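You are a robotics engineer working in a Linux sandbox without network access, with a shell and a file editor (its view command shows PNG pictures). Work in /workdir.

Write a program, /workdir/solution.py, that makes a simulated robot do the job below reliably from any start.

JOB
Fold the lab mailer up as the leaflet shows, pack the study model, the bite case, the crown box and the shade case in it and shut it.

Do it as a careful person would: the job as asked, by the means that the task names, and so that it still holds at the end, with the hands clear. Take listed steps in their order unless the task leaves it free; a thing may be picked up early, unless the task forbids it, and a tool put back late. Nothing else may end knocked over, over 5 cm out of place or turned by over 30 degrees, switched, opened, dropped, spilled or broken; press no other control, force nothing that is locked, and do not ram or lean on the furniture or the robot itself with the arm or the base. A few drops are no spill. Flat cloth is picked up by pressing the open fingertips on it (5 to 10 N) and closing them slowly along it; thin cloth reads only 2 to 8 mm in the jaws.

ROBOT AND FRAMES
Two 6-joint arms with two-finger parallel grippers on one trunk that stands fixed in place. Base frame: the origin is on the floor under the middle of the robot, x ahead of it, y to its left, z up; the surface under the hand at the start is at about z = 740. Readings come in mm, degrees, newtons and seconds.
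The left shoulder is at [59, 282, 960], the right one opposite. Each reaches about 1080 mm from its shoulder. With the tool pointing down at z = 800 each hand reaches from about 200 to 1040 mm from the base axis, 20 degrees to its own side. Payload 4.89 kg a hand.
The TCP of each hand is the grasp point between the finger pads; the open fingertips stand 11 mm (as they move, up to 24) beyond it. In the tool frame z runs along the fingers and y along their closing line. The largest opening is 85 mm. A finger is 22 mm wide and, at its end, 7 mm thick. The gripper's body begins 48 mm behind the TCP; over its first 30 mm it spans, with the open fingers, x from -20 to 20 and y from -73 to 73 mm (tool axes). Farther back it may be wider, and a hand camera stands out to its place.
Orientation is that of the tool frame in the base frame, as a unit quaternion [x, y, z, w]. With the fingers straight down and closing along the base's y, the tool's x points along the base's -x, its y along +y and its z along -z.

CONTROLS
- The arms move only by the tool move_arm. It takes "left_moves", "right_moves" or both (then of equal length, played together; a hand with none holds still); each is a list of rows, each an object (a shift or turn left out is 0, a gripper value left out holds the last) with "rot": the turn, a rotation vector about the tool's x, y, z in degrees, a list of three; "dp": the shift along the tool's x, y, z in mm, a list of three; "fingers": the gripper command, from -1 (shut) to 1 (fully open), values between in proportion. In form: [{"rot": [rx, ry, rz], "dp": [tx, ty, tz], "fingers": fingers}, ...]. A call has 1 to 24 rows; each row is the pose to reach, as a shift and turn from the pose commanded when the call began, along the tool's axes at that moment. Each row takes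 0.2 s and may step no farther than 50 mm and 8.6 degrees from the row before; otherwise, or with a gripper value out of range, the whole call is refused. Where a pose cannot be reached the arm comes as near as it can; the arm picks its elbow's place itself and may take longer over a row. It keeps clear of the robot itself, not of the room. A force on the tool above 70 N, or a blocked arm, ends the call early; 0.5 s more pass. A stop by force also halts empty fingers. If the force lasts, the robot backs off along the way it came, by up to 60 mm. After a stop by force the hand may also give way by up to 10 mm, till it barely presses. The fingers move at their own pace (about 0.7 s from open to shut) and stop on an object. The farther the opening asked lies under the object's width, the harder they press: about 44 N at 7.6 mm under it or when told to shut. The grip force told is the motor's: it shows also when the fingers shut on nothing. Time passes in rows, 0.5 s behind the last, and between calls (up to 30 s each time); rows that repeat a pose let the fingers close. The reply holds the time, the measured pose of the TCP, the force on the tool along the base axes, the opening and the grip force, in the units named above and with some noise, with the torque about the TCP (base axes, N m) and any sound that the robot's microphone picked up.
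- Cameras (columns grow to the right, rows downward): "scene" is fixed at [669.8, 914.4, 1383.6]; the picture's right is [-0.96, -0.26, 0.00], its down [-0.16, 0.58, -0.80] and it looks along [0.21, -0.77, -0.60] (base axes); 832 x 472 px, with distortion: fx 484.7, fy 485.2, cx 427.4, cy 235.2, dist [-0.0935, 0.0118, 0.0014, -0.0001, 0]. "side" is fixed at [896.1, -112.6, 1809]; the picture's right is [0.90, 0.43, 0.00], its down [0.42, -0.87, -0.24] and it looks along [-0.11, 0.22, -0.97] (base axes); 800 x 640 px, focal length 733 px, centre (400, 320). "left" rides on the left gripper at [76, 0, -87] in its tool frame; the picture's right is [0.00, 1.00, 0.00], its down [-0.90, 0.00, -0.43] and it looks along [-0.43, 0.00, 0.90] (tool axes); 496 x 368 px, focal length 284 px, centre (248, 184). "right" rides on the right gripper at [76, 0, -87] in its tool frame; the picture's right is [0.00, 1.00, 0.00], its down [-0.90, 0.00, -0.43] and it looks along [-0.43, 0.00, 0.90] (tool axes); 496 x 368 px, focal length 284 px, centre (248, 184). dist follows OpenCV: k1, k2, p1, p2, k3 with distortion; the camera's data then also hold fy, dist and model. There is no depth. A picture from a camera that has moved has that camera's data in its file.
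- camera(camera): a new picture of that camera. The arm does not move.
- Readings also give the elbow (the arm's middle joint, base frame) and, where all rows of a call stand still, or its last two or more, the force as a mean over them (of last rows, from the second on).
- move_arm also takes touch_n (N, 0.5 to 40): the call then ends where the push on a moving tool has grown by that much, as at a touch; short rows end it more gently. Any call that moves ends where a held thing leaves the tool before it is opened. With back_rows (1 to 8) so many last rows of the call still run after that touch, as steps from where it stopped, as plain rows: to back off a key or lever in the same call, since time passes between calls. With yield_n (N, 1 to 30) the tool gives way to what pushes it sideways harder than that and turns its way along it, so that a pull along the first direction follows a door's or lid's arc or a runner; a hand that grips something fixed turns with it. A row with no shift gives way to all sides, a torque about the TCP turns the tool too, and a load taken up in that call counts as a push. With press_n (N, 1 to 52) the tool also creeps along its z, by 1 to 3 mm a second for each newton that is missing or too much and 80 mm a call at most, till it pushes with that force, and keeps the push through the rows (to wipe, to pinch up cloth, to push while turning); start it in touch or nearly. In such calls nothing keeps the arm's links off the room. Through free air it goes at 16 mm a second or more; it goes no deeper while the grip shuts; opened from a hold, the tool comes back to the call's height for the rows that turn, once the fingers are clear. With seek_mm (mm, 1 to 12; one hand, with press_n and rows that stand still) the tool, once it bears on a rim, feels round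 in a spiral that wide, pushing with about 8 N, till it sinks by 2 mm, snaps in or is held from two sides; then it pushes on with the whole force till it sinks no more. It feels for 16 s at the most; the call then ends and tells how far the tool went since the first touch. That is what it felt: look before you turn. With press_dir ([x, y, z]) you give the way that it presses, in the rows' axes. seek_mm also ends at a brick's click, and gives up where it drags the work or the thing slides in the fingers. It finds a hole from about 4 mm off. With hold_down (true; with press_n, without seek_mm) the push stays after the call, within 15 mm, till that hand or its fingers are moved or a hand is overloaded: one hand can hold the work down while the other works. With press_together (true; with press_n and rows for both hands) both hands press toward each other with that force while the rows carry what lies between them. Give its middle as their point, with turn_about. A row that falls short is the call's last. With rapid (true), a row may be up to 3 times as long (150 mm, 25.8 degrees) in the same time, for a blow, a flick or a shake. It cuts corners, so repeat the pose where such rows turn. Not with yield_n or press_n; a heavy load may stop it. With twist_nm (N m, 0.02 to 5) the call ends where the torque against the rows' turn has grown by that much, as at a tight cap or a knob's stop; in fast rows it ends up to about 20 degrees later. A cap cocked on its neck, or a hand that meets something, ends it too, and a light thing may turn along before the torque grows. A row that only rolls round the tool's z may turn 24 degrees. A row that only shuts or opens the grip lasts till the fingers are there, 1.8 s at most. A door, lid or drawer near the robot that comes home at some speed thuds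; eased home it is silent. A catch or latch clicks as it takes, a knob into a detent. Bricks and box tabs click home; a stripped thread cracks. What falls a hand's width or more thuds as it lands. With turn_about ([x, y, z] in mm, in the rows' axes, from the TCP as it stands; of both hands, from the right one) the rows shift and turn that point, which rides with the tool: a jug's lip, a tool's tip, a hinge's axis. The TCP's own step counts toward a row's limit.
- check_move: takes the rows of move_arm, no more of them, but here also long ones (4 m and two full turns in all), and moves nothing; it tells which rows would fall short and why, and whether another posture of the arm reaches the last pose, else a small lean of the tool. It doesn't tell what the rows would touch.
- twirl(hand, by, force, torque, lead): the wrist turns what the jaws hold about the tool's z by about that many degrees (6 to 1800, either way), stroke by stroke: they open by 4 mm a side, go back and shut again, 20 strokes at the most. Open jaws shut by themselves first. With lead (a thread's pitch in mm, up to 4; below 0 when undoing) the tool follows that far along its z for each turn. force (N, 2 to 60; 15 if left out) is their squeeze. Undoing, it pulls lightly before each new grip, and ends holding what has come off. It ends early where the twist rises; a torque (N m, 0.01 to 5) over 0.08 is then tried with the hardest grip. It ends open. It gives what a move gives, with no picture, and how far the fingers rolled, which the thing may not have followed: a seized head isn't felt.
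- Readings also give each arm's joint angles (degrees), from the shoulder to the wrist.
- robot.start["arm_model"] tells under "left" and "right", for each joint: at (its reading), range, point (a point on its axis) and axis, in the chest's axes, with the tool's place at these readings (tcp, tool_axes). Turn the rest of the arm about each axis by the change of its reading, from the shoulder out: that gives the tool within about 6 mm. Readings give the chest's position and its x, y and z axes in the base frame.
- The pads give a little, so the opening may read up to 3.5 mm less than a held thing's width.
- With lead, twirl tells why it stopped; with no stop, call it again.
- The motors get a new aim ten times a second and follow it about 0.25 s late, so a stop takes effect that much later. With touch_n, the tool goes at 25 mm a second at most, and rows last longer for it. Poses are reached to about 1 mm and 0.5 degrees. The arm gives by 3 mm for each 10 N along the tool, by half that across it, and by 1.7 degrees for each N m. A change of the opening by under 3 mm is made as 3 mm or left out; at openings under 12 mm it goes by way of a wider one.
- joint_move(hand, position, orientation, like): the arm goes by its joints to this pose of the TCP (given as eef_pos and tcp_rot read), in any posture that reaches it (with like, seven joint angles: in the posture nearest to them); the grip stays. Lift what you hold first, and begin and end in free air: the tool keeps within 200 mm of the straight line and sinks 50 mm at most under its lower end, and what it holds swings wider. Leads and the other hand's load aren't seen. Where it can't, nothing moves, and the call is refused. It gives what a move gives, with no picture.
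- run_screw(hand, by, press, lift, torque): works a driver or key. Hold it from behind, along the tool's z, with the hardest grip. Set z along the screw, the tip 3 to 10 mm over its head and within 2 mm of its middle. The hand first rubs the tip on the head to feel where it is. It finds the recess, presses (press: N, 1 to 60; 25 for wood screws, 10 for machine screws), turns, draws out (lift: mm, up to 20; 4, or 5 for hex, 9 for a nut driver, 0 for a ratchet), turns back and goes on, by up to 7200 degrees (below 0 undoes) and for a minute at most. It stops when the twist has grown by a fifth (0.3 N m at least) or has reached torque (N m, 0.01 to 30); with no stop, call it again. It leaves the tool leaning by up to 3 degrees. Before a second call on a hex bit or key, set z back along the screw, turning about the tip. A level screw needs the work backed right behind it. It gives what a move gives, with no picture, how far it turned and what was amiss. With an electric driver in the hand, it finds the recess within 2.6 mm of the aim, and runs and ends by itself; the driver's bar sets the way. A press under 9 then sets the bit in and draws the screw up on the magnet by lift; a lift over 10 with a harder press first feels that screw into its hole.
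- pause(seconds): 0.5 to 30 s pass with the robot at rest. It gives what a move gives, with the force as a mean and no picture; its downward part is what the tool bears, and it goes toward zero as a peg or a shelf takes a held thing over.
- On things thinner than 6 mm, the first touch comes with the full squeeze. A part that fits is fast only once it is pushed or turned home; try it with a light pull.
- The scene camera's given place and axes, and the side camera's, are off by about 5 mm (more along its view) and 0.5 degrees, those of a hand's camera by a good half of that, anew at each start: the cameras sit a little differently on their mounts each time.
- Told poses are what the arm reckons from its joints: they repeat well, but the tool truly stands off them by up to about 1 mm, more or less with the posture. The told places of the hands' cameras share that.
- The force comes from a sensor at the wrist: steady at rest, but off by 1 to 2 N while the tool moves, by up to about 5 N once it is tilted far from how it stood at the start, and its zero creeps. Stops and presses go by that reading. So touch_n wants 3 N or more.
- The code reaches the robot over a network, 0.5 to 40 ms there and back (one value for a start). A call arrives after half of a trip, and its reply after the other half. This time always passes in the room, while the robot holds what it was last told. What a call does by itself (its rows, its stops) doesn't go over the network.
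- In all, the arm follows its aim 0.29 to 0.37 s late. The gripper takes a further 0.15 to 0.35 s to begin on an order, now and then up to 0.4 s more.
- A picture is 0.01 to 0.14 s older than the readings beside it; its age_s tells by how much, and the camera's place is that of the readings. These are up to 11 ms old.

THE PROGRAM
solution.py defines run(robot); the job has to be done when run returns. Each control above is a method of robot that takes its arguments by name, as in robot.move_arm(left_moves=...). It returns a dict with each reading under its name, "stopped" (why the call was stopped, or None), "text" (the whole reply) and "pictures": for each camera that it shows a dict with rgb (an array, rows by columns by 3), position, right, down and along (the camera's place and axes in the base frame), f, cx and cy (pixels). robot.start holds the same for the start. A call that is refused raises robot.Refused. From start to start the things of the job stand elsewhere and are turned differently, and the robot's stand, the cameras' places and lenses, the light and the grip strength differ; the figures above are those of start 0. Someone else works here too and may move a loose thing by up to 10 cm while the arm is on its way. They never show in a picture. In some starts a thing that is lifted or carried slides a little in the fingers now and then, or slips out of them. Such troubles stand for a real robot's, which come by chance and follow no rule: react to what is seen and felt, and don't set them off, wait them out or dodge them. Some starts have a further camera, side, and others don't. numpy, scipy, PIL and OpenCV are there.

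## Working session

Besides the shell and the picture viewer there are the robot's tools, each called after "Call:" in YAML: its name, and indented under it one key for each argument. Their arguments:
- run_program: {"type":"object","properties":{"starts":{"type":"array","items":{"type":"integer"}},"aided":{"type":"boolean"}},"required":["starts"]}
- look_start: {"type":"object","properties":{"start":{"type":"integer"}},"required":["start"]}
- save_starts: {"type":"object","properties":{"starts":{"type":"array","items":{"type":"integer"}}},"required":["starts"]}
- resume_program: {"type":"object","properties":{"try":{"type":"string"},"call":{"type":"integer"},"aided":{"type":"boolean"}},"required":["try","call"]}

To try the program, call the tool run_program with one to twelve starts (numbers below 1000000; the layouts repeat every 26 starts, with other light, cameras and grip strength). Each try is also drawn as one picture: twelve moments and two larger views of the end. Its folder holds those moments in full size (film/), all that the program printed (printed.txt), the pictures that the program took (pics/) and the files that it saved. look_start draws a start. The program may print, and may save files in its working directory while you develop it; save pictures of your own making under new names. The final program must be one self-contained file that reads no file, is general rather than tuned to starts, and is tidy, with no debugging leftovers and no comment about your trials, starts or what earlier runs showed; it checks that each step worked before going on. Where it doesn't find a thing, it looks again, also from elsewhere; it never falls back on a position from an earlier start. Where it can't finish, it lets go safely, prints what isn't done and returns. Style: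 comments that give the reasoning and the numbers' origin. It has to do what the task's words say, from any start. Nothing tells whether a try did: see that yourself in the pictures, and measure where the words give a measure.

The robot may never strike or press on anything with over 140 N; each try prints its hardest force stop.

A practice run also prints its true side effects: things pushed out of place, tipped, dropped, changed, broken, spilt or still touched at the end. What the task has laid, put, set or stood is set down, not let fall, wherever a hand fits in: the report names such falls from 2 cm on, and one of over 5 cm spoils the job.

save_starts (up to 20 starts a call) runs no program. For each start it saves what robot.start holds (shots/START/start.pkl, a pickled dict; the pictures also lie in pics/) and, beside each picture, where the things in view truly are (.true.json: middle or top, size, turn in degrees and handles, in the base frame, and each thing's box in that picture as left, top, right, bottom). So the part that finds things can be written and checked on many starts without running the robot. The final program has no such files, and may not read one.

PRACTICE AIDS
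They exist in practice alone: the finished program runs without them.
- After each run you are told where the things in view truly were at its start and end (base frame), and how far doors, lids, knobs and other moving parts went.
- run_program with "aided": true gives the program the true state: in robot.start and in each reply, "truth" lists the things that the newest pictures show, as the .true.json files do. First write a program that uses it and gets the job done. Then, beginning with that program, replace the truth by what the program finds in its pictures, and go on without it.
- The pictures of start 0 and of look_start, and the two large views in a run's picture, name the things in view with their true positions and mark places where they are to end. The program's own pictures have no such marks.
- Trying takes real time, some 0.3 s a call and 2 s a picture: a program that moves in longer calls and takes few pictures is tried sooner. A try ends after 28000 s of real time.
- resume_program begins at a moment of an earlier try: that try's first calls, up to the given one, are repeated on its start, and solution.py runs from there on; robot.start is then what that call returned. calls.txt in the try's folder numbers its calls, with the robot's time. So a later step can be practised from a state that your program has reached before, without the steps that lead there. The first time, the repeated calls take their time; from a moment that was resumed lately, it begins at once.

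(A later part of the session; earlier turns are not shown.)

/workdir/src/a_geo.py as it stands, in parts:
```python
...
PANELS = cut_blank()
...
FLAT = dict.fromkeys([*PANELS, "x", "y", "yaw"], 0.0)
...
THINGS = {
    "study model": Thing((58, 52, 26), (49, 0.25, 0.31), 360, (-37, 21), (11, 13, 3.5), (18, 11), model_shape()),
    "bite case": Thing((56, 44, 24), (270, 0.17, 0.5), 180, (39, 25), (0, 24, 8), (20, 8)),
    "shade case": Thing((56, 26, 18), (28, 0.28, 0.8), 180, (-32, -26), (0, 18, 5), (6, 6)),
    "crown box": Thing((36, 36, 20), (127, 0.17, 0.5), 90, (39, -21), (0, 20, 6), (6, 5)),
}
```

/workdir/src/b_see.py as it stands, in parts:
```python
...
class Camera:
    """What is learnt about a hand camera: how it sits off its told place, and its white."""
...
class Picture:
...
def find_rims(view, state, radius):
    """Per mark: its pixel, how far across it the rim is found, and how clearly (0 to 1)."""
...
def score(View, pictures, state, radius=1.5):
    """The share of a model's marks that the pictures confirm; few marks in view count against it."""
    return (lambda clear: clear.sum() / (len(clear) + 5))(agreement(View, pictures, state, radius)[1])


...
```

```bash
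cd /workdir && cat src/b_see.py dev/crutch.py
```

```text
# -------------------------------------------------------------------- seeing

class Camera:
    """What is learnt about a hand camera: how it sits off its told place, and its white."""

    def __init__(self):
        self.error = np.zeros(6)
        self.white = None


class Picture:
    def __init__(self, shot, camera, tool, opening):
        self.camera, self.tool = camera, tool
        self.told = pose(shot["position"], np.stack([shot["right"], shot["down"], shot["along"]], 1))
        self.f = shot["f"]
        self.centre = np.array([shot["cx"], shot["cy"]]) - 0.5
        self.raw = cv2.GaussianBlur(shot["rgb"].astype("f4"), (0, 0), 0.7)
        self.maps = {}
        # The hand's own fingers, from pad to knuckle to body, with a margin for the camera's error.
        self.free = np.ones(self.raw.shape[:2], "u1")
        y, z = opening / 2, reach(opening)
        finger = [(13, y - 2, z + 2), (13, y + 10, z + 2), (13, y - 2, z - 38), (17, y + 30, z - 44),
                  (20, 73, -60), (20, y - 12, -48)]
        for s in (1, -1):
            corners = self.project(apply(tool, [(i * a, s * b, c) for a, b, c in finger for i in (1, -1)]))
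            cv2.fillConvexPoly(self.free, cv2.convexHull(corners.astype("i4")), 0)
        self.free = cv2.erode(self.free, np.ones((7, 7)), borderValue=0)

    @property
    def rgb(self):
        """Colours on a scale where the flat card is (1, 1, 1)."""
        white = self.camera.white
        return self.raw / np.float32(np.percentile(self.raw, 95) if white is None else white)

    @property
    def frame(self):
        return self.told @ pose(self.camera.error[:3], turn(self.camera.error[3:], 1))

    def project(self, points):
        T = self.frame
        q = (points - T[:3, 3]) @ T[:3, :3]
        return self.f * q[..., :2] / np.maximum(q[..., 2:], 1) + self.centre

    def onto_level(self, pixel, z):
        T = self.frame
        ray = T[:3, :3] @ [*(pixel - self.centre), self.f]
        return T[:3, 3] + ray * (z - T[2, 3]) / ray[2]

    def shows(self, pixels):
        return sample(self.free, pixels, 0) > 0

    def unlike(self, colour):
        """How far each pixel lies from a colour in the plane of hue and saturation, which shade leaves alone."""
        if colour not in self.maps:
            rgb, (hue, low, high) = self.rgb, colour
            chroma = rgb @ np.exp(1j * np.radians(np.array([0, 120, 240]) - hue)) / (rgb.max(2) + 0.04)
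            self.maps[colour] = abs(chroma - np.clip(chroma.real, low, high)).astype("f4")
        return self.maps[colour]


def sample(image, pixels, outside=None):
    """The image's values at (column, row) positions."""
    grid = pixels.reshape(len(pixels), -1, 2).astype("f4")
    border = cv2.BORDER_REPLICATE if outside is None else cv2.BORDER_CONSTANT
    values = cv2.remap(image, grid, None, cv2.INTER_LINEAR, borderMode=border, borderValue=outside or 0)
    return values.reshape(pixels.shape[:-1] + image.shape[2:])


def each(frames, points):
    return np.einsum("nij,nj->ni", frames[:, :3, :3], points)


class CardView:
    """The mailer's rims that a picture should show in a given state, and how they look there.

    Faces that look up are lit and end in a step down in red. Upright faces are about as dark as
    the table, but their cut edge is a line of brown and black flutes: a valley in blue.
    """

    def __init__(self, picture, state):
        self.picture, self.image = picture, picture.rgb
        frames, eye = panel_frames(state), picture.frame[:3, 3]
        T, is_cut = frames[RIM_PANEL], RIM_CREASE < 0
        place, out, face = each(T, RIM_PLACE) + T[:, :3, 3], each(T, RIM_NORMAL), T[:, :3, 2]
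        sight = unit(eye - place)
        facing = (face * sight).sum(1)
        lit = (np.sign(facing) * face[:, 2] > 0.6) & (abs(facing) > 0.25)
        # A lit face is followed along its own rim, a cut edge along its middle. The outside of a
        # crease stands half a card beyond its axis.
        offset = HALF_CARD * ((np.sign(facing) * lit)[:, None] * UP + ~is_cut[:, None] * RIM_NORMAL)
        place += each(T, offset)
        pixel = picture.project(place)
        run = picture.project(place + np.cross(out, face)) - pixel
        across = unit(run[:, ::-1] * (1, -1) + 1e-9)
        across *= np.sign(((picture.project(place + out) - pixel) * across).sum(1, keepdims=True))
        band = 2 * HALF_CARD * abs(((picture.project(place + face) - pixel) * across).sum(1))
        bend = np.array([state[name] for name in PANELS])[RIM_CREASE]
        # A lit cut edge makes no step where more card lies behind it.
        use = lit & is_cut & ~behind_card(frames, eye, eye + 2 * (place + 5 * out - eye))
        use |= lit & ~is_cut & (bend > 60) & (facing < 0)
        use |= ~lit & is_cut & ((out * sight).sum(1) > 0) & (band > 1.2)
        use &= picture.shows(pixel) & (np.linalg.norm(run, axis=1) > 0.25) & ~behind_card(frames, eye, place)
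        self.panel, self.local, self.lit = RIM_PANEL[use], (RIM_PLACE + offset)[use], lit[use]
        self.across, self.run, self.band = across[use], run[use], band[use]

    def pixels(self, state):
        T = panel_frames(state)[self.panel]
        return self.picture.project(each(T, self.local) + T[:, :3, 3])

    def contrast(self, pixels):
        """How much the picture looks like each mark's rim at these positions (marks x offsets x 2)."""
        gap = (np.where(self.lit, 0, self.band / 2) + 1.3)[:, None, None] * self.across[:, None]
        # Three samples along the rim even out the flutes, which are about 8 mm apart.
        inner, middle, outer = (sum(sample(self.image, pixels + k * gap + j * self.run[:, None]) / 3
                                    for j in (-2.7, 0, 2.7)) for k in (-1, 0, 1))
        step = (inner - outer)[..., 0] / (inner[..., 0] + 0.2)
        beside = (0.75 * np.minimum(inner, outer) + 0.25 * np.maximum(inner, outer))[..., 2]
        return np.where(self.lit[:, None], step, (beside - middle[..., 2]) / (beside + 0.2))


CLEAR_RIM = 0.08


def find_rims(view, state, radius):
    """Per mark: its pixel, how far across it the rim is found, and how clearly (0 to 1)."""
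    pixels = view.pixels(state)
    if not len(pixels):
        return pixels, np.zeros(0), np.zeros(0)
    offsets = np.arange(-radius - 0.5, radius + 0.6, 0.5)
    c = view.contrast(pixels[:, None] + offsets[:, None] * view.across[:, None])
    peak = (c[:, 1:-1] >= c[:, :-2]) & (c[:, 1:-1] > c[:, 2:])
    merit = peak * np.minimum(c[:, 1:-1], 3 * CLEAR_RIM) / (1 + (offsets[1:-1] / radius) ** 2)
    row, k = np.arange(len(c)), merit.argmax(1) + 1
    before, top, after = c[row, k - 1], c[row, k], c[row, k + 1]
    fine = np.clip(0.25 * (after - before) / np.maximum(2 * top - before - after, 1e-6), -0.25, 0.25)
    return pixels, offsets[k] + fine, peak[row, k - 1] * np.clip(top / CLEAR_RIM - 0.4, 0, 1)


def fit(View, pictures, state, doubt, radii=(8, 5, 3, 2, 2), calibrate=False, parts=None):
    """Refines the entries of state that doubt names (with their likely errors) until the model's
    rims lie on the pictures'. With calibrate, the cameras' errors are refined along with them."""
    state = dict(state)
    unknown = [(state, key, state[key], doubt[key]) for key in doubt]
    if calibrate:
        # The mounts are off by about 3 mm, more along the view, and by 0.3 degrees.
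        for camera in {picture.camera for picture in pictures}:
            unknown += [(camera.error, k, 0, s) for k, s in enumerate((4, 4, 8, 0.5, 0.5, 0.5))]
    for radius in radii:
        rows = [np.diag([1 / s for _, _, _, s in unknown])]
        misses = [np.array([(first - store[key]) / s for store, key, first, s in unknown])]
        for picture in pictures:
            view = View(picture, state)
            pixels, offset, clear = find_rims(view, state, radius)
            if parts is not None:
                clear *= np.isin(view.panel, parts)
            slopes = []
            for store, key, _, _ in unknown:
                store[key] += 0.01
                slopes.append(((view.pixels(state) - pixels) * view.across).sum(1) / 0.01)
                store[key] -= 0.01
            rows.append(np.transpose(slopes) * clear[:, None])
            misses.append(offset * clear)
        A, b, step = np.concatenate(rows), np.concatenate(misses), np.zeros(len(unknown))
        # Least squares, reweighted so that marks that caught a wrong edge drop out.
        for scale in np.geomspace(radius, max(0.6, radius / 4), 6):
            weight = 1 / (1 + ((b - A @ step) / scale) ** 2)
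            weight[:len(unknown)] = 1
            step = np.linalg.lstsq(A * weight[:, None], b * weight, rcond=None)[0]
        for (store, key, _, _), change in zip(unknown, step):
            store[key] += change
    return state


def agreement(View, pictures, state, radius=1.5):
    """Per mark in view: its part, and how well the pictures confirm it (0 to 1)."""
    views = [View(picture, state) for picture in pictures]
    return (np.concatenate([view.panel for view in views]),
            np.concatenate([find_rims(view, state, radius)[2] for view in views]))


POSE = ("x", "y", "yaw")


def place_of(state):
    return np.array([state[key] for key in POSE])


def plan_grid(step, z, x=(420, 1250), y=(-520, 720)):
    """Points at height z all over the table, indexed [y, x]."""
    xs, ys = np.meshgrid(np.arange(*x, step), np.arange(*y, step))
    return np.dstack([xs, ys, np.full(xs.shape, z)])


def plan(pictures, feature, grid):
    """The mean of a feature over the pictures that show each point of a grid, else NaN."""
    total, count = np.zeros((2, *grid.shape[:2]))
    for picture in pictures:
        pixels = picture.project(grid)
        seen = picture.shows(pixels)
        total += seen * sample(feature(picture), pixels)
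        count += seen
    return np.where(count > 0, total / np.maximum(count, 1), np.nan)


def search_card(pictures, state, parts=range(len(PANELS))):
    """The mailer's likeliest place anywhere on the table, by the rims of those parts that still lie
    flat, or else by the tops of the rolled walls."""
    frames = panel_frames({**state, "x": 0, "y": 0, "yaw": 0})[RIM_PANEL]
    place, out = each(frames, RIM_PLACE) + frames[:, :3, 3], each(frames, RIM_NORMAL)
    use = (RIM_CREASE < 0) & (place[:, 2] < TABLE + 3) & (frames[:, 2, 2] > 0.9) & np.isin(RIM_PANEL, parts)
    if use.sum() < 20:
        use = np.isin(RIM_PANEL, [NUMBER[f"{side} wall top"] for side in HANDS]) & (frames[:, 2, 2] < -0.9)
    if not use.any():
        return state
    step = 3
    grid = plan_grid(step, place[use, 2].mean() + HALF_CARD)
    slopes = 0
    for picture in pictures:
        slope = np.nan_to_num(np.gradient(cv2.GaussianBlur(plan([picture], lambda p: p.rgb[..., 0], grid), (5, 5), 1)))
        slopes = slopes + slope[::-1] / (np.hypot(*slope) + 0.03)
    spectra = np.fft.rfft2([cv2.GaussianBlur(s / np.maximum(1, np.hypot(*slopes)), (0, 0), 1.2) for s in slopes], (420, 280))
    found = []
    # With the lid up, these rims look the same from either end, so the last known yaw decides.
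    for yaw in state["yaw"] + (np.arange(-180, 180, 2) if state["back wall"] < 20 else np.arange(-60, 61, 2)):
        R = turn(UP, yaw)
        column, row, _ = np.round(place[use] @ R.T / step).astype(int).T
        stencil = np.zeros((2, 420, 280))
        stencil[:, row, column] = -(out[use] @ R.T).T[:2]
        match = np.fft.irfft2((spectra * np.fft.rfft2(stencil).conj()).sum(0))[:grid.shape[0], :grid.shape[1]]
        found.append((match.max(), *grid.reshape(-1, 3)[match.argmax(), :2], yaw))
    return {**state, **dict(zip(POSE, max(found)[1:]))}


def learn_white(pictures, state):
    """The flat blank is the white that all colours are measured against."""
    spots = apply(lying(place_of(state)), [(x, y, 0) for x in range(-80, 81, 20) for y in range(-100, 261, 20)])
    for camera in {picture.camera for picture in pictures}:
        seen = [(p, p.project(spots)) for p in pictures if p.camera is camera]
        camera.white = np.percentile(np.concatenate([sample(p.raw, at)[p.shows(at)] for p, at in seen]), 70, axis=0)


def find_edge(pictures):
    """x of the table's front edge, where the blue top gives way to the floor; None if not seen.

    From in front of the edge its blue face would pass for the top, so only looks from above count.
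    """
    grid = plan_grid(1, TABLE, (450, 750), (-200, 600))[::4]
    steps = []
    for picture in pictures:
        blue = plan([picture], lambda p: (p.rgb[..., 2] - p.rgb[..., 0]) / (p.rgb[..., 2] + 0.1), grid)
        step = np.full(blue.shape, np.nan)
        step[:, 2:-2] = blue[:, 4:] - blue[:, :-4]
        steps.append(np.where(grid[..., 0] < picture.frame[0, 3], step, np.nan))
    steps = np.concatenate(steps).T
    rise = np.array([np.nanmedian(s) if np.isfinite(s).sum() > 40 else 0 for s in steps])
    return grid[0, rise.argmax(), 0] if rise.max() > 0.06 else None


YELLOW = (49, 0.4, 0.9)


def find_tray(pictures):
    """The tray's middle, yaw and half sizes, or None if it isn't wholly in view."""
    step = 2
    grid = plan_grid(step, TABLE + 8, y=(-480, 720))
    yellow = (plan(pictures, lambda p: p.unlike(YELLOW), grid) < 0.09).astype("u1")
    outlines, _ = cv2.findContours(yellow, cv2.RETR_EXTERNAL, cv2.CHAIN_APPROX_SIMPLE)
    if not outlines:
        return None
    middle, size, yaw = cv2.minAreaRect(max(outlines, key=lambda o: cv2.contourArea(cv2.convexHull(o))))
    if min(size) * step < 135:
        return None
    return np.array([*(grid[0, 0, :2] + step * np.array(middle)), yaw, *(step * np.array(size) / 2)])


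class ThingView:
    """The outline that a picture should show of a thing: its colour ends there."""

    def __init__(self, picture, state):
        thing = THINGS[state["name"]]
        self.picture, self.image = picture, picture.unlike(thing.colour)
        corners = picture.project(apply(self.frame(state), thing.shape)).astype("f4")
        hull = cv2.convexHull(corners, returnPoints=False)[:, 0]
        hull = np.append(hull, hull[0])
        way = np.append(0, np.linalg.norm(np.diff(corners[hull], axis=0), axis=1).cumsum())
        self.local = np.transpose([np.interp(np.arange(60) * way[-1] / 60, way, c) for c in thing.shape[hull].T])
        pixel = picture.project(apply(self.frame(state), self.local))
        across = unit((np.roll(pixel, 1, 0) - np.roll(pixel, -1, 0))[:, ::-1] * (1, -1) + 1e-9)
        across *= np.sign(((pixel - pixel.mean(0)) * across).sum(1, keepdims=True))
        use = picture.shows(pixel)
        if "box" in state:
            use &= ~behind_card(panel_frames(state["box"]), picture.frame[:3, 3], apply(self.frame(state), self.local))
        self.local, self.across, self.panel = self.local[use], across[use], np.zeros(use.sum(), int)

    @staticmethod
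    def frame(state):
        return lying(place_of(state), state["z"])

    def pixels(self, state):
        """Blur spreads a colour over the outline by a pixel or so; swell allows for that."""
        return self.picture.project(apply(self.frame(state), self.local)) + state["swell"] * self.across

    def contrast(self, pixels):
        gap = 1.5 * self.across[:, None]
        inner, outer = sample(self.image, pixels - gap), sample(self.image, pixels + gap)
        return outer - inner - np.maximum(0, inner - 0.25)


def score(View, pictures, state, radius=1.5):
    """The share of a model's marks that the pictures confirm; few marks in view count against it."""
    return (lambda clear: clear.sum() / (len(clear) + 5))(agreement(View, pictures, state, radius)[1])


def search_thing(pictures, name, z, **known):
    """The best match for a thing that stands at height z anywhere in view, with its score."""
    thing, step = THINGS[name], 2
    grid = plan_grid(step, z + thing.shape[:, 2].mean(), y=(-480, 720))
    like = np.nan_to_num(np.clip(1.5 - plan(pictures, lambda p: p.unlike(thing.colour), grid) / 0.06, 0, 1))
    # A blob of the thing's size that stands out from its surroundings.
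    radius = np.sqrt(thing.size[0] * thing.size[1]) / 2 / step
    blob = cv2.GaussianBlur(like, (0, 0), 0.7 * radius) - 0.7 * cv2.GaussianBlur(like, (0, 0), 1.6 * radius)
    best = (0, None)
    for _ in range(3):
        row, column = np.unravel_index(blob.argmax(), blob.shape)
        if blob[row, column] < 0.08 or best[0] > 0.8:
            break
        cv2.circle(blob, (column, row), int(2 * radius), 0, -1)
        for yaw in range(0, thing.period, 30):
            state = dict(known, name=name, x=grid[row, column, 0], y=grid[row, column, 1], z=z, yaw=yaw, swell=0)
            state = fit(ThingView, pictures, state, dict(x=10, y=10, yaw=40, swell=0.4), (8, 6, 5, 4, 3, 2))
            best = max(best, (score(ThingView, pictures, state, 2), state), key=lambda pair: pair[0])
    return best


def family(name):
    """Indices of a panel and of all that hang on it."""
    names = [name]
    for other, (parent, *_) in PANELS.items():
        names += [other] * (parent in names)
    return [NUMBER[n] for n in names]


def sweep(pictures, state, name, angles):
    """The angle of one crease at which its panels fit the pictures best."""
    def merit(angle):
        panel, clear = agreement(CardView, pictures, {**state, name: angle}, 2)
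        return (clear[np.isin(panel, family(name))] - 0.3).sum()

    return {**state, name: max(angles, key=merit)}


def measure_mailer(pictures, state, worked, search):
    """The mailer's place from the panels that were left alone, then the angles of the creases that
    were worked, from the base outward. With search, the place in state is not trusted."""
    steady = [i for i in NUMBER.values() if not any(i in family(name) for name in worked)]
    if search:
        state = search_card(pictures, state, steady)
    state = fit(CardView, pictures, state, dict(x=10, y=10, yaw=4), (14, 10) * search + (8, 5, 3, 2), parts=steady)
    for name in worked:
        # The back wall carries the lid, whose end moves by 4 mm a degree.
        state = sweep(pictures, state, name, range(0, 125, 1 if name == "back wall" else 2))
    doubt = {name: 4 if name in worked else 0.7 for name in PANELS if state[name] > 20}
    return fit(CardView, pictures, state, {"x": 1, "y": 1, "yaw": 0.5, "lid": 1, **doubt}, (3, 2, 2))
# falls back on the truth where vision fails, and says so
_sv, _fd, _st = Job.survey, Job.find, search_thing
def csurvey(s, worked=(), hand='left'):
    try: p = _sv(s, worked, hand)
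    except Trouble as t: print('CRUTCH survey', t); p = s.rig.look(hand, viewpoint((s.box['x'], s.box['y'], TABLE + 30), 380, 0, -8))
    t = tplace()
    if (abs(wrap(place_of(s.box) - t)) > (3, 3, 2)).any(): print('CRUTCH place'); s.box = {**s.box, **dict(zip(POSE, t))}
    for k in worked:
        a = TRUTH.get('lab mailer ' + k, {}).get('now')
        if a is not None and abs(a - s.box[k]) > 4: print('CRUTCH angle', k, s.box[k], a); s.box[k] = a
    return p
def cthing(pictures, name, z, **known):
    q, seen = _st(pictures, name, z, **known); t = tplace(name); f = sys._getframe(1).f_code.co_name
    if t is None: return q, seen
    e = None if seen is None else wrap(place_of(seen) - t, np.array([1e4, 1e4, THINGS[name].period]))
    print(f'   {f} {name} q={q:.2f} err', e)
    if q < .56 or (abs(e) > (4, 4, 8)).any():
        print('CRUTCH thing'); return 1, dict(known, name=name, x=t[0], y=t[1], yaw=t[2], z=z, swell=0)
    return q, seen
Job.survey, search_thing = csurvey, cthing
```

```bash
cd /workdir && for s in 102 103 104 100; do echo == $s; grep -n "fold_back_wall" runs/041_start$s/trace.txt | cut -c1-200 | head -14; done; ls runs/041_start102/film; cat dev/f1.py | head -70
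```

```text
== 102
31:[43] t=75 fold_back_wall:917  [637. 259. -90.]  | F [-2.1 -0.5  0.9] [ 2.5 -0.9  0.3] w 0.0 0.0 26.4 tcp [519.7 227.5 767.9]
32:[44] t=77 fold_back_wall:919  [636. 259. -90.]  | F [-2.2 -0.1  1. ] [ 1.7 -0.7  1.1] w 0.0 0.0 26.5 tcp [521.9 227.9 746.1]
33:[45] t=79 fold_back_wall:920  [636. 259. -90.]  | F [-2.3 -0.1  1.6] [ 1.8 -0.7  0.9] w 0.0 0.0 26.1 tcp [521.9 227.8 746.2]
34:[46] t=81 fold_back_wall:921  [636. 259. -90.]  | F [-1.9 -0.2  1.4] [ 1.8 -1.5 -0.2] w 0.0 0.0 26.2 tcp [519.9 227.8 772.4]
35:[47] t=83 fold_back_wall:924  [636. 259. -90.]  | F [-2.1 -0.1  1.2] [ 1.9 -1.1  0.7] w 0.0 0.0 25.5 tcp [615.7 291.  767. ]
36:[48] t=85 fold_back_wall:925  [636. 259. -90.] BW=7 lid=5 | F [-2.6  1.6  0.3] [-0.7 -6.2 28.8] w 0.0 0.0 25.9 tcp [615.5 290.8 762.2]
37:[49] t=90 fold_back_wall:926 touch [616. 257. -92.] BW=26 LLW=5 lid=4 | F [-1.2 -0.2  1.7] [-5.5 -3.1  2. ] w 0.0 0.0 26.1 tcp [598.2 290.8 754. ]
== 103
53:[71] t=122 fold_back_wall:917  [588. 261. -90.]  | F [0.3 1.4 1.5] [-0.1 -4.   2.4] w 0.0 0.0 19.2 tcp [471.4 229.6 768.7]
54:[72] t=125 fold_back_wall:919  [588. 261. -90.]  | F [1.  1.3 1.7] [-1.1 -4.6  3. ] w 0.0 0.0 19.5 tcp [473.8 229.7 747.6]
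55:[73] t=126 fold_back_wall:920  [588. 261. -90.]  | F [1.7 1.5 2.1] [-0.9 -4.2  3.1] w 0.0 0.0 20.0 tcp [473.9 229.6 747.6]
56:[74] t=128 fold_back_wall:921  [588. 261. -90.]  | F [1.5 2.3 2.2] [-0.8 -4.3  1.6] w 0.0 0.0 20.0 tcp [471.8 229.9 773.4]
57:[75] t=131 fold_back_wall:924  [588. 261. -90.]  | F [1.6 2.  2.3] [-1.  -4.6  2.3] w 0.0 0.0 19.7 tcp [566.9 293.1 767.7]
58:[76] t=132 fold_back_wall:925  [588. 261. -90.] BW=8 lid=5 | F [1.2 3.8 1.1] [-1.2 -6.5 30.6] w 0.0 0.0 19.9 tcp [567.2 292.6 763.1]
59:[77] t=137 fold_back_wall:926 touch [574. 260. -92.] BW=31 LLW=7 lid=3 | F [1.  1.7 1.2] [-8.6 -6.4  3.4] w 0.0 0.0 20.0 tcp [554.3 292.1 765.1]
== 104
41:[56] t=99 fold_back_wall:917  [587. 259. -90.]  | F [ 0.6 -0.7  0. ] [-0.6 -2.7  3.1] w 0.0 0.0 19.8 tcp [470.6 227.7 769. ]
42:[57] t=102 fold_back_wall:919  [587. 259. -90.]  | F [ 0.5 -0.7  0.2] [-0.6 -2.3  3.8] w 0.0 0.0 20.4 tcp [472.5 228.2 747.4]
43:[58] t=103 fold_back_wall:920  [587. 259. -90.]  | F [ 0.7 -0.8  0.3] [-0.6 -2.   3.6] w 0.0 0.0 20.4 tcp [472.4 228.1 747.4]
44:[59] t=105 fold_back_wall:921  [587. 259. -90.]  | F [ 0.8 -0.4 -0.1] [-0.5 -2.6  2.5] w 0.0 0.0 20.2 tcp [470.9 227.7 773.3]
45:[60] t=107 fold_back_wall:924  [587. 259. -90.]  | F [ 0.5 -0.4  0.3] [-0.4 -2.7  2.8] w 0.0 0.0 20.1 tcp [566.  291.2 767.6]
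46:[61] t=108 fold_back_wall:925  [587. 259. -91.] BW=7 lid=5 | F [ 0.1  0.9 -0.6] [-1.8 -6.7 30. ] w 0.0 0.0 20.3 tcp [565.9 290.9 762.2]
47:[62] t=114 fold_back_wall:926  [571. 259. -92.] BW=42 LBE=6 LLW=10 lid=3 | F [12.9  4.7  9.8] [-34.8 -12.3  30.5] w 0.0 0.0 15.8 tcp [552.  291.9 757.6]
48:[63] t=116 fold_back_wall:926  [568. 258. -91.] BW=33 LBE=8 LLW=9 lid=3 | F [10.8  3.1  6.9] [-45.2 -15.4  33.9] w 0.0 0.0 15.8 tcp [546.9 291.8 753.6]
49:[64] t=131 fold_back_wall:927  [568. 259. -91.] BW=33 LBE=7 LLW=9 lid=3 | F [7.7 7.1 1.8] [-47.5 -13.8  33.6] w 0.0 0.0 16.6 tcp [546.3 292.1 751.8]
50:[65] t=134 fold_back_wall:928  [567. 259. -92.] BW=18 | F [0.9 0.1 0.3] [-41.6 -12.7  34.5] w 0.0 0.0 19.6 tcp [548.2 292.1 752. ]
== 100
32:[44] t=74 fold_back_wall:917  [588. 259. -90.]  | F [-0.5 -0.2  0.3] [-3.8 -2.6  0.3] w 0.0 0.0 19.1 tcp [470.9 228.4 768.5]
33:[45] t=77 fold_back_wall:919  [587. 259. -90.]  | F [-0.5 -0.3  0.5] [-2.9 -2.7  0.2] w 0.0 0.0 19.1 tcp [472.4 228.6 746.5]
34:[46] t=78 fold_back_wall:920  [587. 259. -90.]  | F [-0.4 -0.2  0. ] [-3.4 -2.5 -0.2] w 0.0 0.0 18.3 tcp [472.3 228.6 746.5]
35:[47] t=80 fold_back_wall:921  [588. 259. -90.]  | F [-0.4  0.   0.1] [-3.9 -2.9 -0.7] w 0.0 0.0 19.0 tcp [471.  228.1 772.9]
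36:[48] t=83 fold_back_wall:924  [587. 259. -90.]  | F [-0.1  0.1  0. ] [-3.7 -3.2 -0.3] w 0.0 0.0 19.0 tcp [566.8 291.2 768.1]
37:[49] t=84 fold_back_wall:925  [588. 259. -90.] BW=7 lid=5 | F [ 0.4  2.2 -0.7] [-6.1 -9.5 28.6] w 0.0 0.0 18.7 tcp [566.8 290.9 762.1]
38:[50] t=90 fold_back_wall:926  [585. 259. -92.] BW=131 | F [0.6 0.3 2.8] [-11.1  -9.8  33.3] w 0.0 0.0 18.8 tcp [564.8 291.  762.1]
39:[51] t=92 fold_back_wall:926  [585. 259. -92.] BW=141 LBE=-12 lid=-6 | F [10.3 -0.3  4.4] [-11.5  -9.8  32.7] w 0.0 0.0 18.2 tcp [564.8 291.  762. ]
40:[52] t=107 fold_back_wall:927  [585. 259. -92.] BW=141 LBE=-13 lid=-6 | F [9.5 0.9 4.7] [-12.   -8.7  33. ] w 0.0 0.0 18.4 tcp [564.6 291.4 762. ]
41:[53] t=111 fold_back_wall:928  [585. 259. -92.] BW=82 | F [ 0.1 -0.7  0. ] [-10.8  -9.9  33.3] w 0.0 0.0 18.4 tcp [564.9 291.5 762.2]
00_0s.png
01_14s.png
02_28s.png
03_36s.png
04_51s.png
05_64s.png
06_75s.png
07_90s.png
08_100s.png
09_107s.png
10_122s.png
11_137s.png
X,Y,UP=np.eye(3)
EDGE=-17; ROLL=30; BMAX=146; FMAX=149; DWELL=15
def side_hand(s): return HANDS[::-s]
def sideR(s,p,lean=0): return rv(X,lean)@axes([-s*cos(p),0,-sin(p)],x=-Y)
def frontR(p,yaw=25): return rz(yaw)@axes([0,cos(p),-sin(p)],y=-X)
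FINGER=np.array([(i*x,j*y,-b) for b in np.arange(0,46.) for i in(1,-1) for j in(1,-1)
    for x,y in((11,4.4),(7.5,np.interp(b,[0,6.5,8.5],[4.4,10,12])),(17,13)) if x<17 or b>=38])
def ride(point,normal,to_edge,depth,R):
    Q=FINGER@R.T; Q=Q[Q@to_edge<=depth]
    return tip(point+normal*(1.4-(Q@normal).min()),R)
def above(T,z):
    return shift(T,UP*max(0,z-((FINGER+[0,0,24])@T[2,:3]).min()-T[2,3]))
def hold(g,h,x,y,R,n=35):
    T=tip([x,y,5.5-(FINGER@R.T)[:,2].min()],R)
    g.go({h:[(shift(T,(90-T[2,3]+24)*UP),0),shift(T,15*UP),T]}); g.press(h,n)
def back_wall(g):
    R=sideR(-1,37); RH=frontR(29,22)
    def on(a):
        u=np.array([0,cos(a),sin(a)]); n=np.array([0,sin(a),-cos(a)])
        Ra=sideR(-1,np.interp(a,[30,80],[37,55]),np.interp(a,[40,80,115,135],[0,-22,-10,0]))
        return ride([np.interp(a,[85,115],[-66,-48]),56.5,1.4]+u*np.interp(a,[20,85,115,132],[188,182,80,56]),n,-X,16.5,Ra)
    def seesaw(a): return tip([25,EDGE-85*cos(a),3-85*sin(a)],RH,(11,0,24))
    low=tip([-66,244,7],R)
    g.go({'left':(shift(low,[-45,0,70]),0),'right':(shift(seesaw(0),60*UP),0)})
    g.go({'left':shift(low,-45*X),'right':shift(seesaw(0),4*UP)})
    g.go({'right':[seesaw(a) for a in span(0,12,2)]},hold=2); g.rep('seesaw',-160,15,600,(0,60,40))
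    g.go({'left':low},mm=15)
    g.go({'right':[seesaw(a) for a in span(12,-6,3)]}); g.rep('rests',-160,15,600,(0,60,40))
    RH=RH@rz(ROLL); T=tip([-40,-1,5.5-(FINGER@RH.T)[:,2].min()],RH)
    g.go({'right':[shift(T,[0,-30,30]),shift(T,12*UP),T]},mm=20); g.press('right'); g.rep('held',-160,15,600,(0,60,40))
    g.go({'left':[on(a) for a in span(14,70,6)]}); g.rep('70',-160,15,600,(0,60,80))
    g.go({'left':[on(a) for a in span(70,BMAX,5)]},hold=2); g.rep('135',-170,10,600,(0,0,80))
    g.wait(DWELL)
    g.go({'left':[on(a) for a in span(BMAX,70,10)]+[shift(on(70),-60*X)]}); g.rep('back')
def front_wall(g):
    def on(a):
        u=np.array([0,-cos(a),sin(a)]); n=np.array([0,-sin(a),-cos(a)])
        return ride([-24,-56.5,1.4]+u*48,n,u,13,frontR(np.interp(a,[70,135],[28,45]),np.interp(a,[0,40],[28,25])))
    g.go({'right':[shift(g.at('right'),[0,-20,30]),shift(on(-5),[18,-26,70]),shift(on(-5),[18,-26,0])],'left':[shift(g.at('left'),[0,-200,20])]})
    hold(g,'left',14,12,sideR(-1,44,0))
    g.go({'right':on(-5)}); g.rep('under',-20,20)
    g.go({'right':[on(a) for a in span(-5,FMAX,7)]},hold=2); g.rep('135',-20,20)
    g.wait(DWELL)
    g.go({'right':[on(a) for a in span(FMAX,70,12)]+[shift(on(70),[0,-30,40])]}); g.rep('front')
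def ear(g,s,t):
    wall=85
    f,h=side_hand(s)
    up=np.array([0,t*cos(wall),sin(wall)]); out=np.array([0,t*sin(wall),-cos(wall)])
    def on(a):
        u=s*X*cos(a)-out*sin(a); n=s*X*sin(a)+out*cos(a)
        p=np.interp(a,[40,100,170],[47,56,72]); lean=np.interp(a,[0,90,170],[15,-12 if t>0 else 0,-26 if t>0 else -24])
        r=np.interp(a,[60,90,130],[42,38,42])
        return above(ride([s*95,t*56.5,1.4]+u*r+up*13,n,u,53.5-r,sideR(s,p,-t*lean)),7)
    A=shift(on(0),t*26*Y)
    g.go({f:[shift(A,[s*45,0,45]),shift(A,[s*28,0,8]),A]})
    g.go({f:[on(a) for a in span(0,90,9)]}); g.rep('90')
    g.go({f:[on(a) for a in span(90,(168 if t>0 else 163),8)]},hold=3); g.wait(2); g.rep('165')
    g.go({f:[on(a) for a in span(160,70,14)]+[shift(on(70),[s*40,0,50])]}); g.rep('ear')
def ears(g,s):
    f,h=side_hand(s)
    g.go({f:(tip([s*190,-60,130],sideR(s,55)),0),h:(tip([-s*60,-20,110],sideR(-s,88,10)),0)})
    hold(g,h,-s*35,5,sideR(-s,82,10))
    ear(g,s,1); ear(g,s,-1)
def jaw(s,p,u,z,w,y=0,lean=9,inner=False):
    return tip([s*u,y,z],sideR(s,p,lean),(0,(s if inner else -s)*w/2,reach(w))),w
def notch(g,s):
    f,h=side_hand(s)
    def at(a,dz=0,extra=0):
        r=44; y=56.5+48.3*cos(a)-r*sin(a); z=1.4+48.3*sin(a)+r*cos(a); w=2*y-3+extra
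        return tip([s*99,0,z+dz],rv(X,5)@axes([-s*sin(12),0,-cos(12)],x=s*X),(0,0,reach(w))),w
```

```bash
cd /workdir && ls runs/041_start104/film runs/041_start103/film; sed -n 55,66p runs/041_start104/calls.txt | cut -c1-300; sed -n 44,52p runs/041_start102/calls.txt | cut -c1-300; grep -n "\[4[6-9]\]" runs/041_start102/printed.txt; cat mont.py
```

```text
runs/041_start103/film:
00_0s.png
01_27s.png
02_49s.png
03_75s.png
04_92s.png
05_119s.png
06_145s.png
07_193s.png
08_227s.png
09_286s.png
10_338s.png
11_397s.png

runs/041_start104/film:
00_0s.png
01_19s.png
02_45s.png
03_67s.png
04_85s.png
05_107s.png
06_140s.png
07_187s.png
08_221s.png
09_264s.png
10_328s.png
11_365s.png
55 96.2 s move_arm
56 99.2 s move_arm
57 101.7 s move_arm
58 102.9 s move_arm
59 104.9 s move_arm
60 107.1 s move_arm
61 108.5 s move_arm
62 114.0 s move_arm
63 115.6 s move_arm
64 131.1 s pause
65 134.3 s move_arm
66 136.1 s move_arm
44 77.3 s move_arm
45 78.7 s move_arm
46 80.8 s move_arm
47 83.1 s move_arm
48 84.7 s move_arm
49 89.6 s move_arm
50 91.0 s move_arm
51 92.9 s move_arm
52 94.0 s move_arm
4:  [49] fold_back_wall:926 ['stops so far: 1, the hardest at 70 N', 'stopped in row 22 (right hand): the force on the tool passed its limit at 70 N (the readings are from after the stop); the command']
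import sys,cv2,numpy as np
# mont.py out cols scale files...
out,cols,sc=sys.argv[1],int(sys.argv[2]),float(sys.argv[3])
ims=[]
for f in sys.argv[4:]:
    im=cv2.imread(f); im=cv2.resize(im,None,fx=sc,fy=sc,interpolation=cv2.INTER_CUBIC if sc>1 else cv2.INTER_AREA)
    cv2.putText(im,f.split('/')[-1][:-4] if 'pics' in f or 'film' in f else f[-24:],(4,16),0,0.5,(0,0,255),1); ims.append(im)
H=max(i.shape[0] for i in ims);W=max(i.shape[1] for i in ims)
ims=[np.pad(i,((0,H-i.shape[0]),(0,W-i.shape[1]),(0,0))) for i in ims]
while len(ims)%cols: ims.append(np.zeros_like(ims[0]))
cv2.imwrite(out,np.vstack([np.hstack(ims[k:k+cols]) for k in range(0,len(ims),cols)]))
```

```bash
cd /workdir && python mont.py v/a.png 2 1 runs/041_start102/film/06_75s.png runs/041_start102/film/07_90s.png runs/041_start104/film/05_107s.png runs/041_start104/film/06_140s.png; grep -n "\[49\]\|\[77\]" runs/041_start10[23]/printed.txt; cat dev/t8.py | head -60
```

```text
runs/041_start102/printed.txt:4:  [49] fold_back_wall:926 ['stops so far: 1, the hardest at 70 N', 'stopped in row 22 (right hand): the force on the tool passed its limit at 70 N (the readings are from after the stop); the command']
runs/041_start103/printed.txt:6:  [77] fold_back_wall:926 ['stops so far: 1, the hardest at 70 N', 'stopped in row 23 (right hand): the force on the tool passed its limit at 70 N (the readings are from after the stop); the command']
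# final code on the replica, vision replaced by truth
import sys,glob,traceback; sys.path.insert(0,'/workdir/dev')
import replica
for f in sorted(glob.glob('/workdir/src/*.py')): exec(compile(open(f).read(),f,'exec'))
np.set_printoptions(precision=1,suppress=True,linewidth=200)
e=int(sys.argv[1]); P0=[float(v) for v in sys.argv[2:5]] if len(sys.argv)>4 else [e+17,260,-90]
its={'study model':([789,-324,753],[58,52,26],-22),'bite case':([868,-357,752],[56,44,24],-22),'crown box':([816,-250,750],[36,36,20],-22),'shade case':([896,-287,749],[56,26,18],-22)}
sim=replica.Sim(lying(P0),e,items=its); sim.shot=lambda *a,**k:0
_m=sim.move_arm
def mv(**k):
    n=len(sim.latched); r=_m(**k)
    if len(sim.latched)>n: r['text']='heard: click, click'
    return r
sim.move_arm=mv
def tr(): return {t['name']:t for t in sim.reply()['truth']}
def tbox():
    t=tr(); m=t['lab mailer']; return dict(FLAT,x=m['centre'][0],y=m['centre'][1],yaw=m['yaw'],**{n:t['lab mailer '+n]['now'] for n in PANELS if n!='base'})
Rig.picture=lambda s,h:None
search_card=lambda *a:tbox(); fit=lambda V,p,s,*a,**k:s; score=lambda *a:1; learn_white=lambda *a:0
find_edge=lambda p:e; find_tray=lambda p:np.array([842,-305,-22,85,75.])
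def measure_mailer(*a): sim.report('survey'); return tbox()
def search_thing(p,n,z,**k):
    m=tr()[n]; return 1,dict(name=n,x=m['centre'][0],y=m['centre'][1],z=z,yaw=m['yaw'],swell=0)
_w=Rig.wait; Rig.wait=lambda s,t:_w(s,min(t,6))
run(sim); sim.report('end')
```

View /workdir/v/a.png

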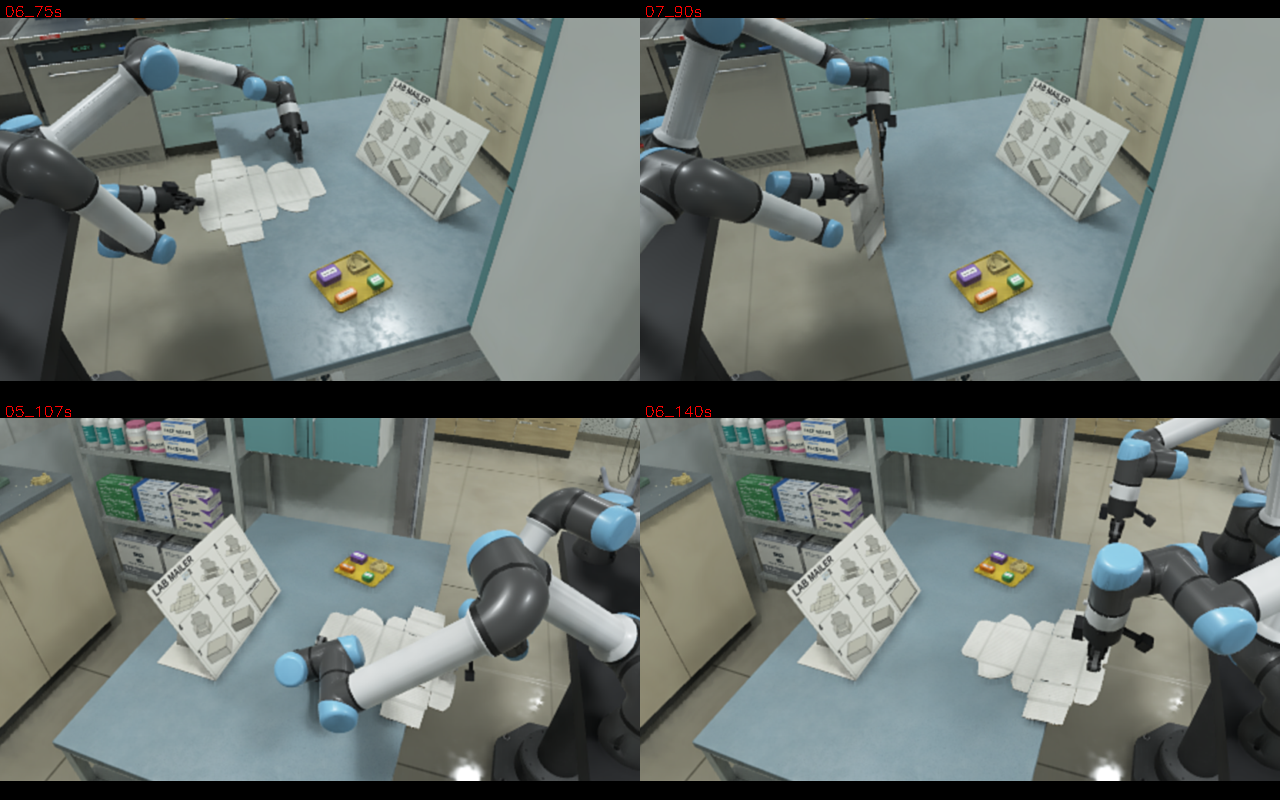

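```bash
cd /workdir
cat > dev/vl.py <<'EOF'
# offline harness for the logs of dev/dbg.py
import glob,pickle,sys,time
for f in sorted(glob.glob('/workdir/src/*.py')): exec(compile(open(f).read(),f,'exec'))
np.set_printoptions(precision=1,suppress=True,linewidth=200)
def load(d):
    L=pickle.load(open(f'/workdir/runs/{d}/log.pkl','rb')); cams={}
    for h,(e,w) in L['cams'].items(): c=Camera(); c.error,c.white=e,w; cams[h]=c
    for r in L['log']:
        r['pic']=lambda r=r:Picture({**r['shot'],'rgb':cv2.imdecode(r['shot']['rgb'],1)},cams[r['hand']],r['tool'],r['w'])
    L['cam']=cams
    return L
def tbox(r):
    t=r['truth']; m=t['lab mailer']
    return dict(FLAT,x=m['centre'][0],y=m['centre'][1],yaw=m['yaw'],**{n:t['lab mailer '+n]['now'] for n in PANELS if 'lab mailer '+n in t})
def tthing(r,n):
    m=r['truth'][n]; return dict(name=n,x=m['centre'][0],y=m['centre'][1],z=m['centre'][2]-THINGS[n].size[2]/2,yaw=m['yaw'],swell=0)
def draw(p,View=None,state=None,k=2,radius=1.5,text=''):
    im=cv2.resize(np.clip(p.rgb*215,0,255).astype('u1')[...,::-1].copy(),None,fx=k,fy=k,interpolation=cv2.INTER_CUBIC)
    for st in (state if isinstance(state,list) else [state] if state else []):
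        v=View(p,st); px,off,cl=find_rims(v,st,radius)
        for q,c in zip(px,cl): cv2.circle(im,tuple(((q+.5)*k-.5).round().astype(int)),1,(0,255,0) if c>.5 else (0,0,255),-1)
    cv2.putText(im,text,(4,16),0,0.55,(0,255,255),1)
    return im
def save(ims,cols=2):
    ims=list(ims)
    while len(ims)%cols: ims.append(np.zeros_like(ims[0]))
    cv2.imwrite('/workdir/v/a.png',np.vstack([np.hstack(ims[k:k+cols]) for k in range(0,len(ims),cols)]))
EOF
cat > /tmp/a.py <<'EOF'
exec(open('/workdir/dev/vl.py').read())
L=load('041_start100')
for i,r in enumerate(L['log']): print(i,r['n'],r['tag'],r['name'],r['hand'],len(r['worked']),end=' | ')
EOF
python /tmp/a.py; echo; cut -c1-170 runs/041_start100/printed.txt; nproc
```

```text
0 3 study_table None left 0 | 1 4 study_table None right 0 | 2 6 study_table None left 0 | 3 8 study_table None left 0 | 4 11 study_table None right 0 | 5 13 study_table None right 0 | 6 16 blank_is_there None left 0 | 7 17 blank_is_there None right 0 | 8 29 survey None left 0 | 9 32 blank_is_there None left 0 | 10 33 blank_is_there None right 0 | 11 42 survey None left 0 | 12 58 survey None left 1 | 13 73 survey None left 2 | 14 90 survey None left 4 | 15 107 survey None left 4 | 16 140 survey None left 3 | 17 164 survey None left 3 | 18 175 survey None left 0 | 19 178 find study model right 0 | 20 180 find study model right 0 | 21 182 pick study model right 0 | 22 184 pick study model right 0 | 23 188 pick study model right 0 | 24 191 put study model right 0 | 25 201 survey None right 0 | 26 204 find bite case right 0 | 27 206 find bite case right 0 | 28 208 pick bite case right 0 | 29 210 pick bite case right 0 | 30 214 pick bite case right 0 | 31 217 put bite case right 0 | 32 227 survey None right 0 | 33 229 survey None right 0 | 34 232 find shade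 case right 0 | 35 234 find shade case right 0 | 36 236 pick shade case right 0 | 37 238 pick shade case right 0 | 38 242 pick shade case right 0 | 39 245 put shade case right 0 | 40 255 survey None right 0 | 41 258 find crown box right 0 | 42 260 find crown box right 0 | 43 262 pick crown box right 0 | 44 264 pick crown box right 0 | 45 268 pick crown box right 0 | 46 271 put crown box right 0 | 47 281 survey None right 0 | 48 283 survey None right 0 | 49 304 survey None left 3 | 50 324 survey None left 1 | 
table [770.5 107.  -69. ] [771. 107. -69.] edge 570.0 tray [ 715.8 -257.4    3.8   75.6   85.9] [-0.6  1.3 -4.1  0.2  0.  -0.1] [-1.2  1.4  4.5  0.2  0.1  0.1]
[29] survey x1 q=0.95 [615.1 256.  -88.9] err [-0.9 -0.   0.1] 
[42] survey x1 q=0.95 [586.9 259.  -90. ] err [-1.1 -0.   0. ] 
[58] survey x1 q=0.98 [584.6 259.6 -92.2] err [-1.4 -0.4 -0.2] BW=82/82
[73] survey x1 q=0.92 [584.9 259.4 -92.2] err [-1.1 -0.6 -0.2] BW=82/82 FW=81/82
[90] survey x1 q=0.94 [585.4 259.6 -92.3] err [-1.6 -0.4 -0.3] BW=75/74 FW=75/75 RBE=92/92 RFE=91/91
[107] survey x1 q=0.92 [586.4 260.4 -92.2] err [-0.6 -0.6 -0.2] BW=75/75 FW=75/76 LBE=94/92 LFE=93/91
  [122] roll_side:1029 ['stopped in row 5 (left hand): the held thing left the tool; the commanded pose is now the measured one']
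  [132] roll_side:1035 ['heard: click, click']
[140] survey x1 q=0.83 [586.8 260.9 -92.6] err [-1.2 -1.1  0.4] BW=88/88 FW=87/88 LOW=89/90
  [151] roll_side:1029 ['stopped in row 5 (right hand): the held thing left the tool; the commanded pose is now the measured one']
  [156] roll_side:1035 ['heard: click, click']
[164] survey x1 q=0.72 [588.8 260.6 -91.9] err [-0.2 -0.4  0.1] BW=89/89 FW=88/89 ROW=90/90
[175] survey x1 q=0.73 [660.7 175.4 -89.7] err [-1.3 -0.6  0.3] 
   find study model q=0.92 err [-1.5  0.8  0.3]
   find study model q=0.92 err [-1.4  0.8  0.1]
[180] find x2 study model [ 679.6 -217.2  274.1] 746.0 err [-1.4  0.8  0.1]
[201] survey x1 q=0.70 [661.  175.4 -89.7] err [-1.  -0.6  0.3] 
   pack study model q=0.92 err [-1.7 -0.9  1.4]
   find bite case q=0.92 err [ 0.3 -1.7 -0.7]
   find bite case q=0.92 err [-0.3 -0.3 -0.9]
[206] find x2 bite case [ 684.7 -303.3   93.1] 746.0 err [-0.3 -0.3 -0.9]
[229] survey x2 q=0.76 [661.3 175.  -89.7] err [-0.7 -1.   0.3] 
   pack bite case q=0.89 err [0.2 2.9 2.1]
   find shade case q=0.92 err [ 0.4 -0.7 -0.8]
   find shade case q=0.92 err [-0.3  0.2 -0.8]
[234] find x2 shade case [ 760.7 -297.8   93.2] 746.0 err [-0.3  0.2 -0.8]
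[255] survey x1 q=0.74 [661.4 175.2 -89.7] err [-0.6 -0.8  0.3] 
   pack shade case q=0.89 err [-0.5 -0.   0.3]
   find crown box q=0.92 err [ 1.2  0.5 -1.2]
   find crown box q=0.92 err [-0.3  0.4 -1.2]
[260] find x2 crown box [ 758.7 -209.6    2.8] 746.0 err [-0.3  0.4 -1.2]
[283] survey x2 q=0.76 [661.2 174.8 -89.7] err [-0.8 -1.2  0.3] 
   pack crown box q=0.88 err [ 0.1 -0.   3.5]
[304] survey x1 q=0.77 [666.2 174.3 -89.1] err [ 4.2 -0.7 -0.1] LLW=101/103 RLW=103/104 TF=53/52
CRUTCH place
[324] survey x1 q=0.86 [661.1 174.6 -89.7] err [-0.9 -0.4 -0.7] lid=92/90
The mailer is folded, packed and shut.
end [662. 175. -89.] BW=91 FW=89 LBE=90 LFE=90 LIW=94 LLW=102 LOW=90 LWT=85 lid=90 RBE=90 RFE=90 RIW=88 RLW=103 ROW=90 RWT=92 TF=90
2
```

```bash
cd /workdir && cat > /tmp/a.py <<'EOF'
exec(open('/workdir/dev/vl.py').read())
L=load('041_start100'); ims=[]
for i in (18,47,49,50):
    r=L['log'][i]; p=r['pic'](); t=tbox(r); t['x']-=1
    ims.append(draw(p,CardView,t,k=3,text=f"{i} {score(CardView,[p],t):.2f}")[100:800,350:1150])
save(ims)
EOF
python /tmp/a.py
```

```text
(no output)
```

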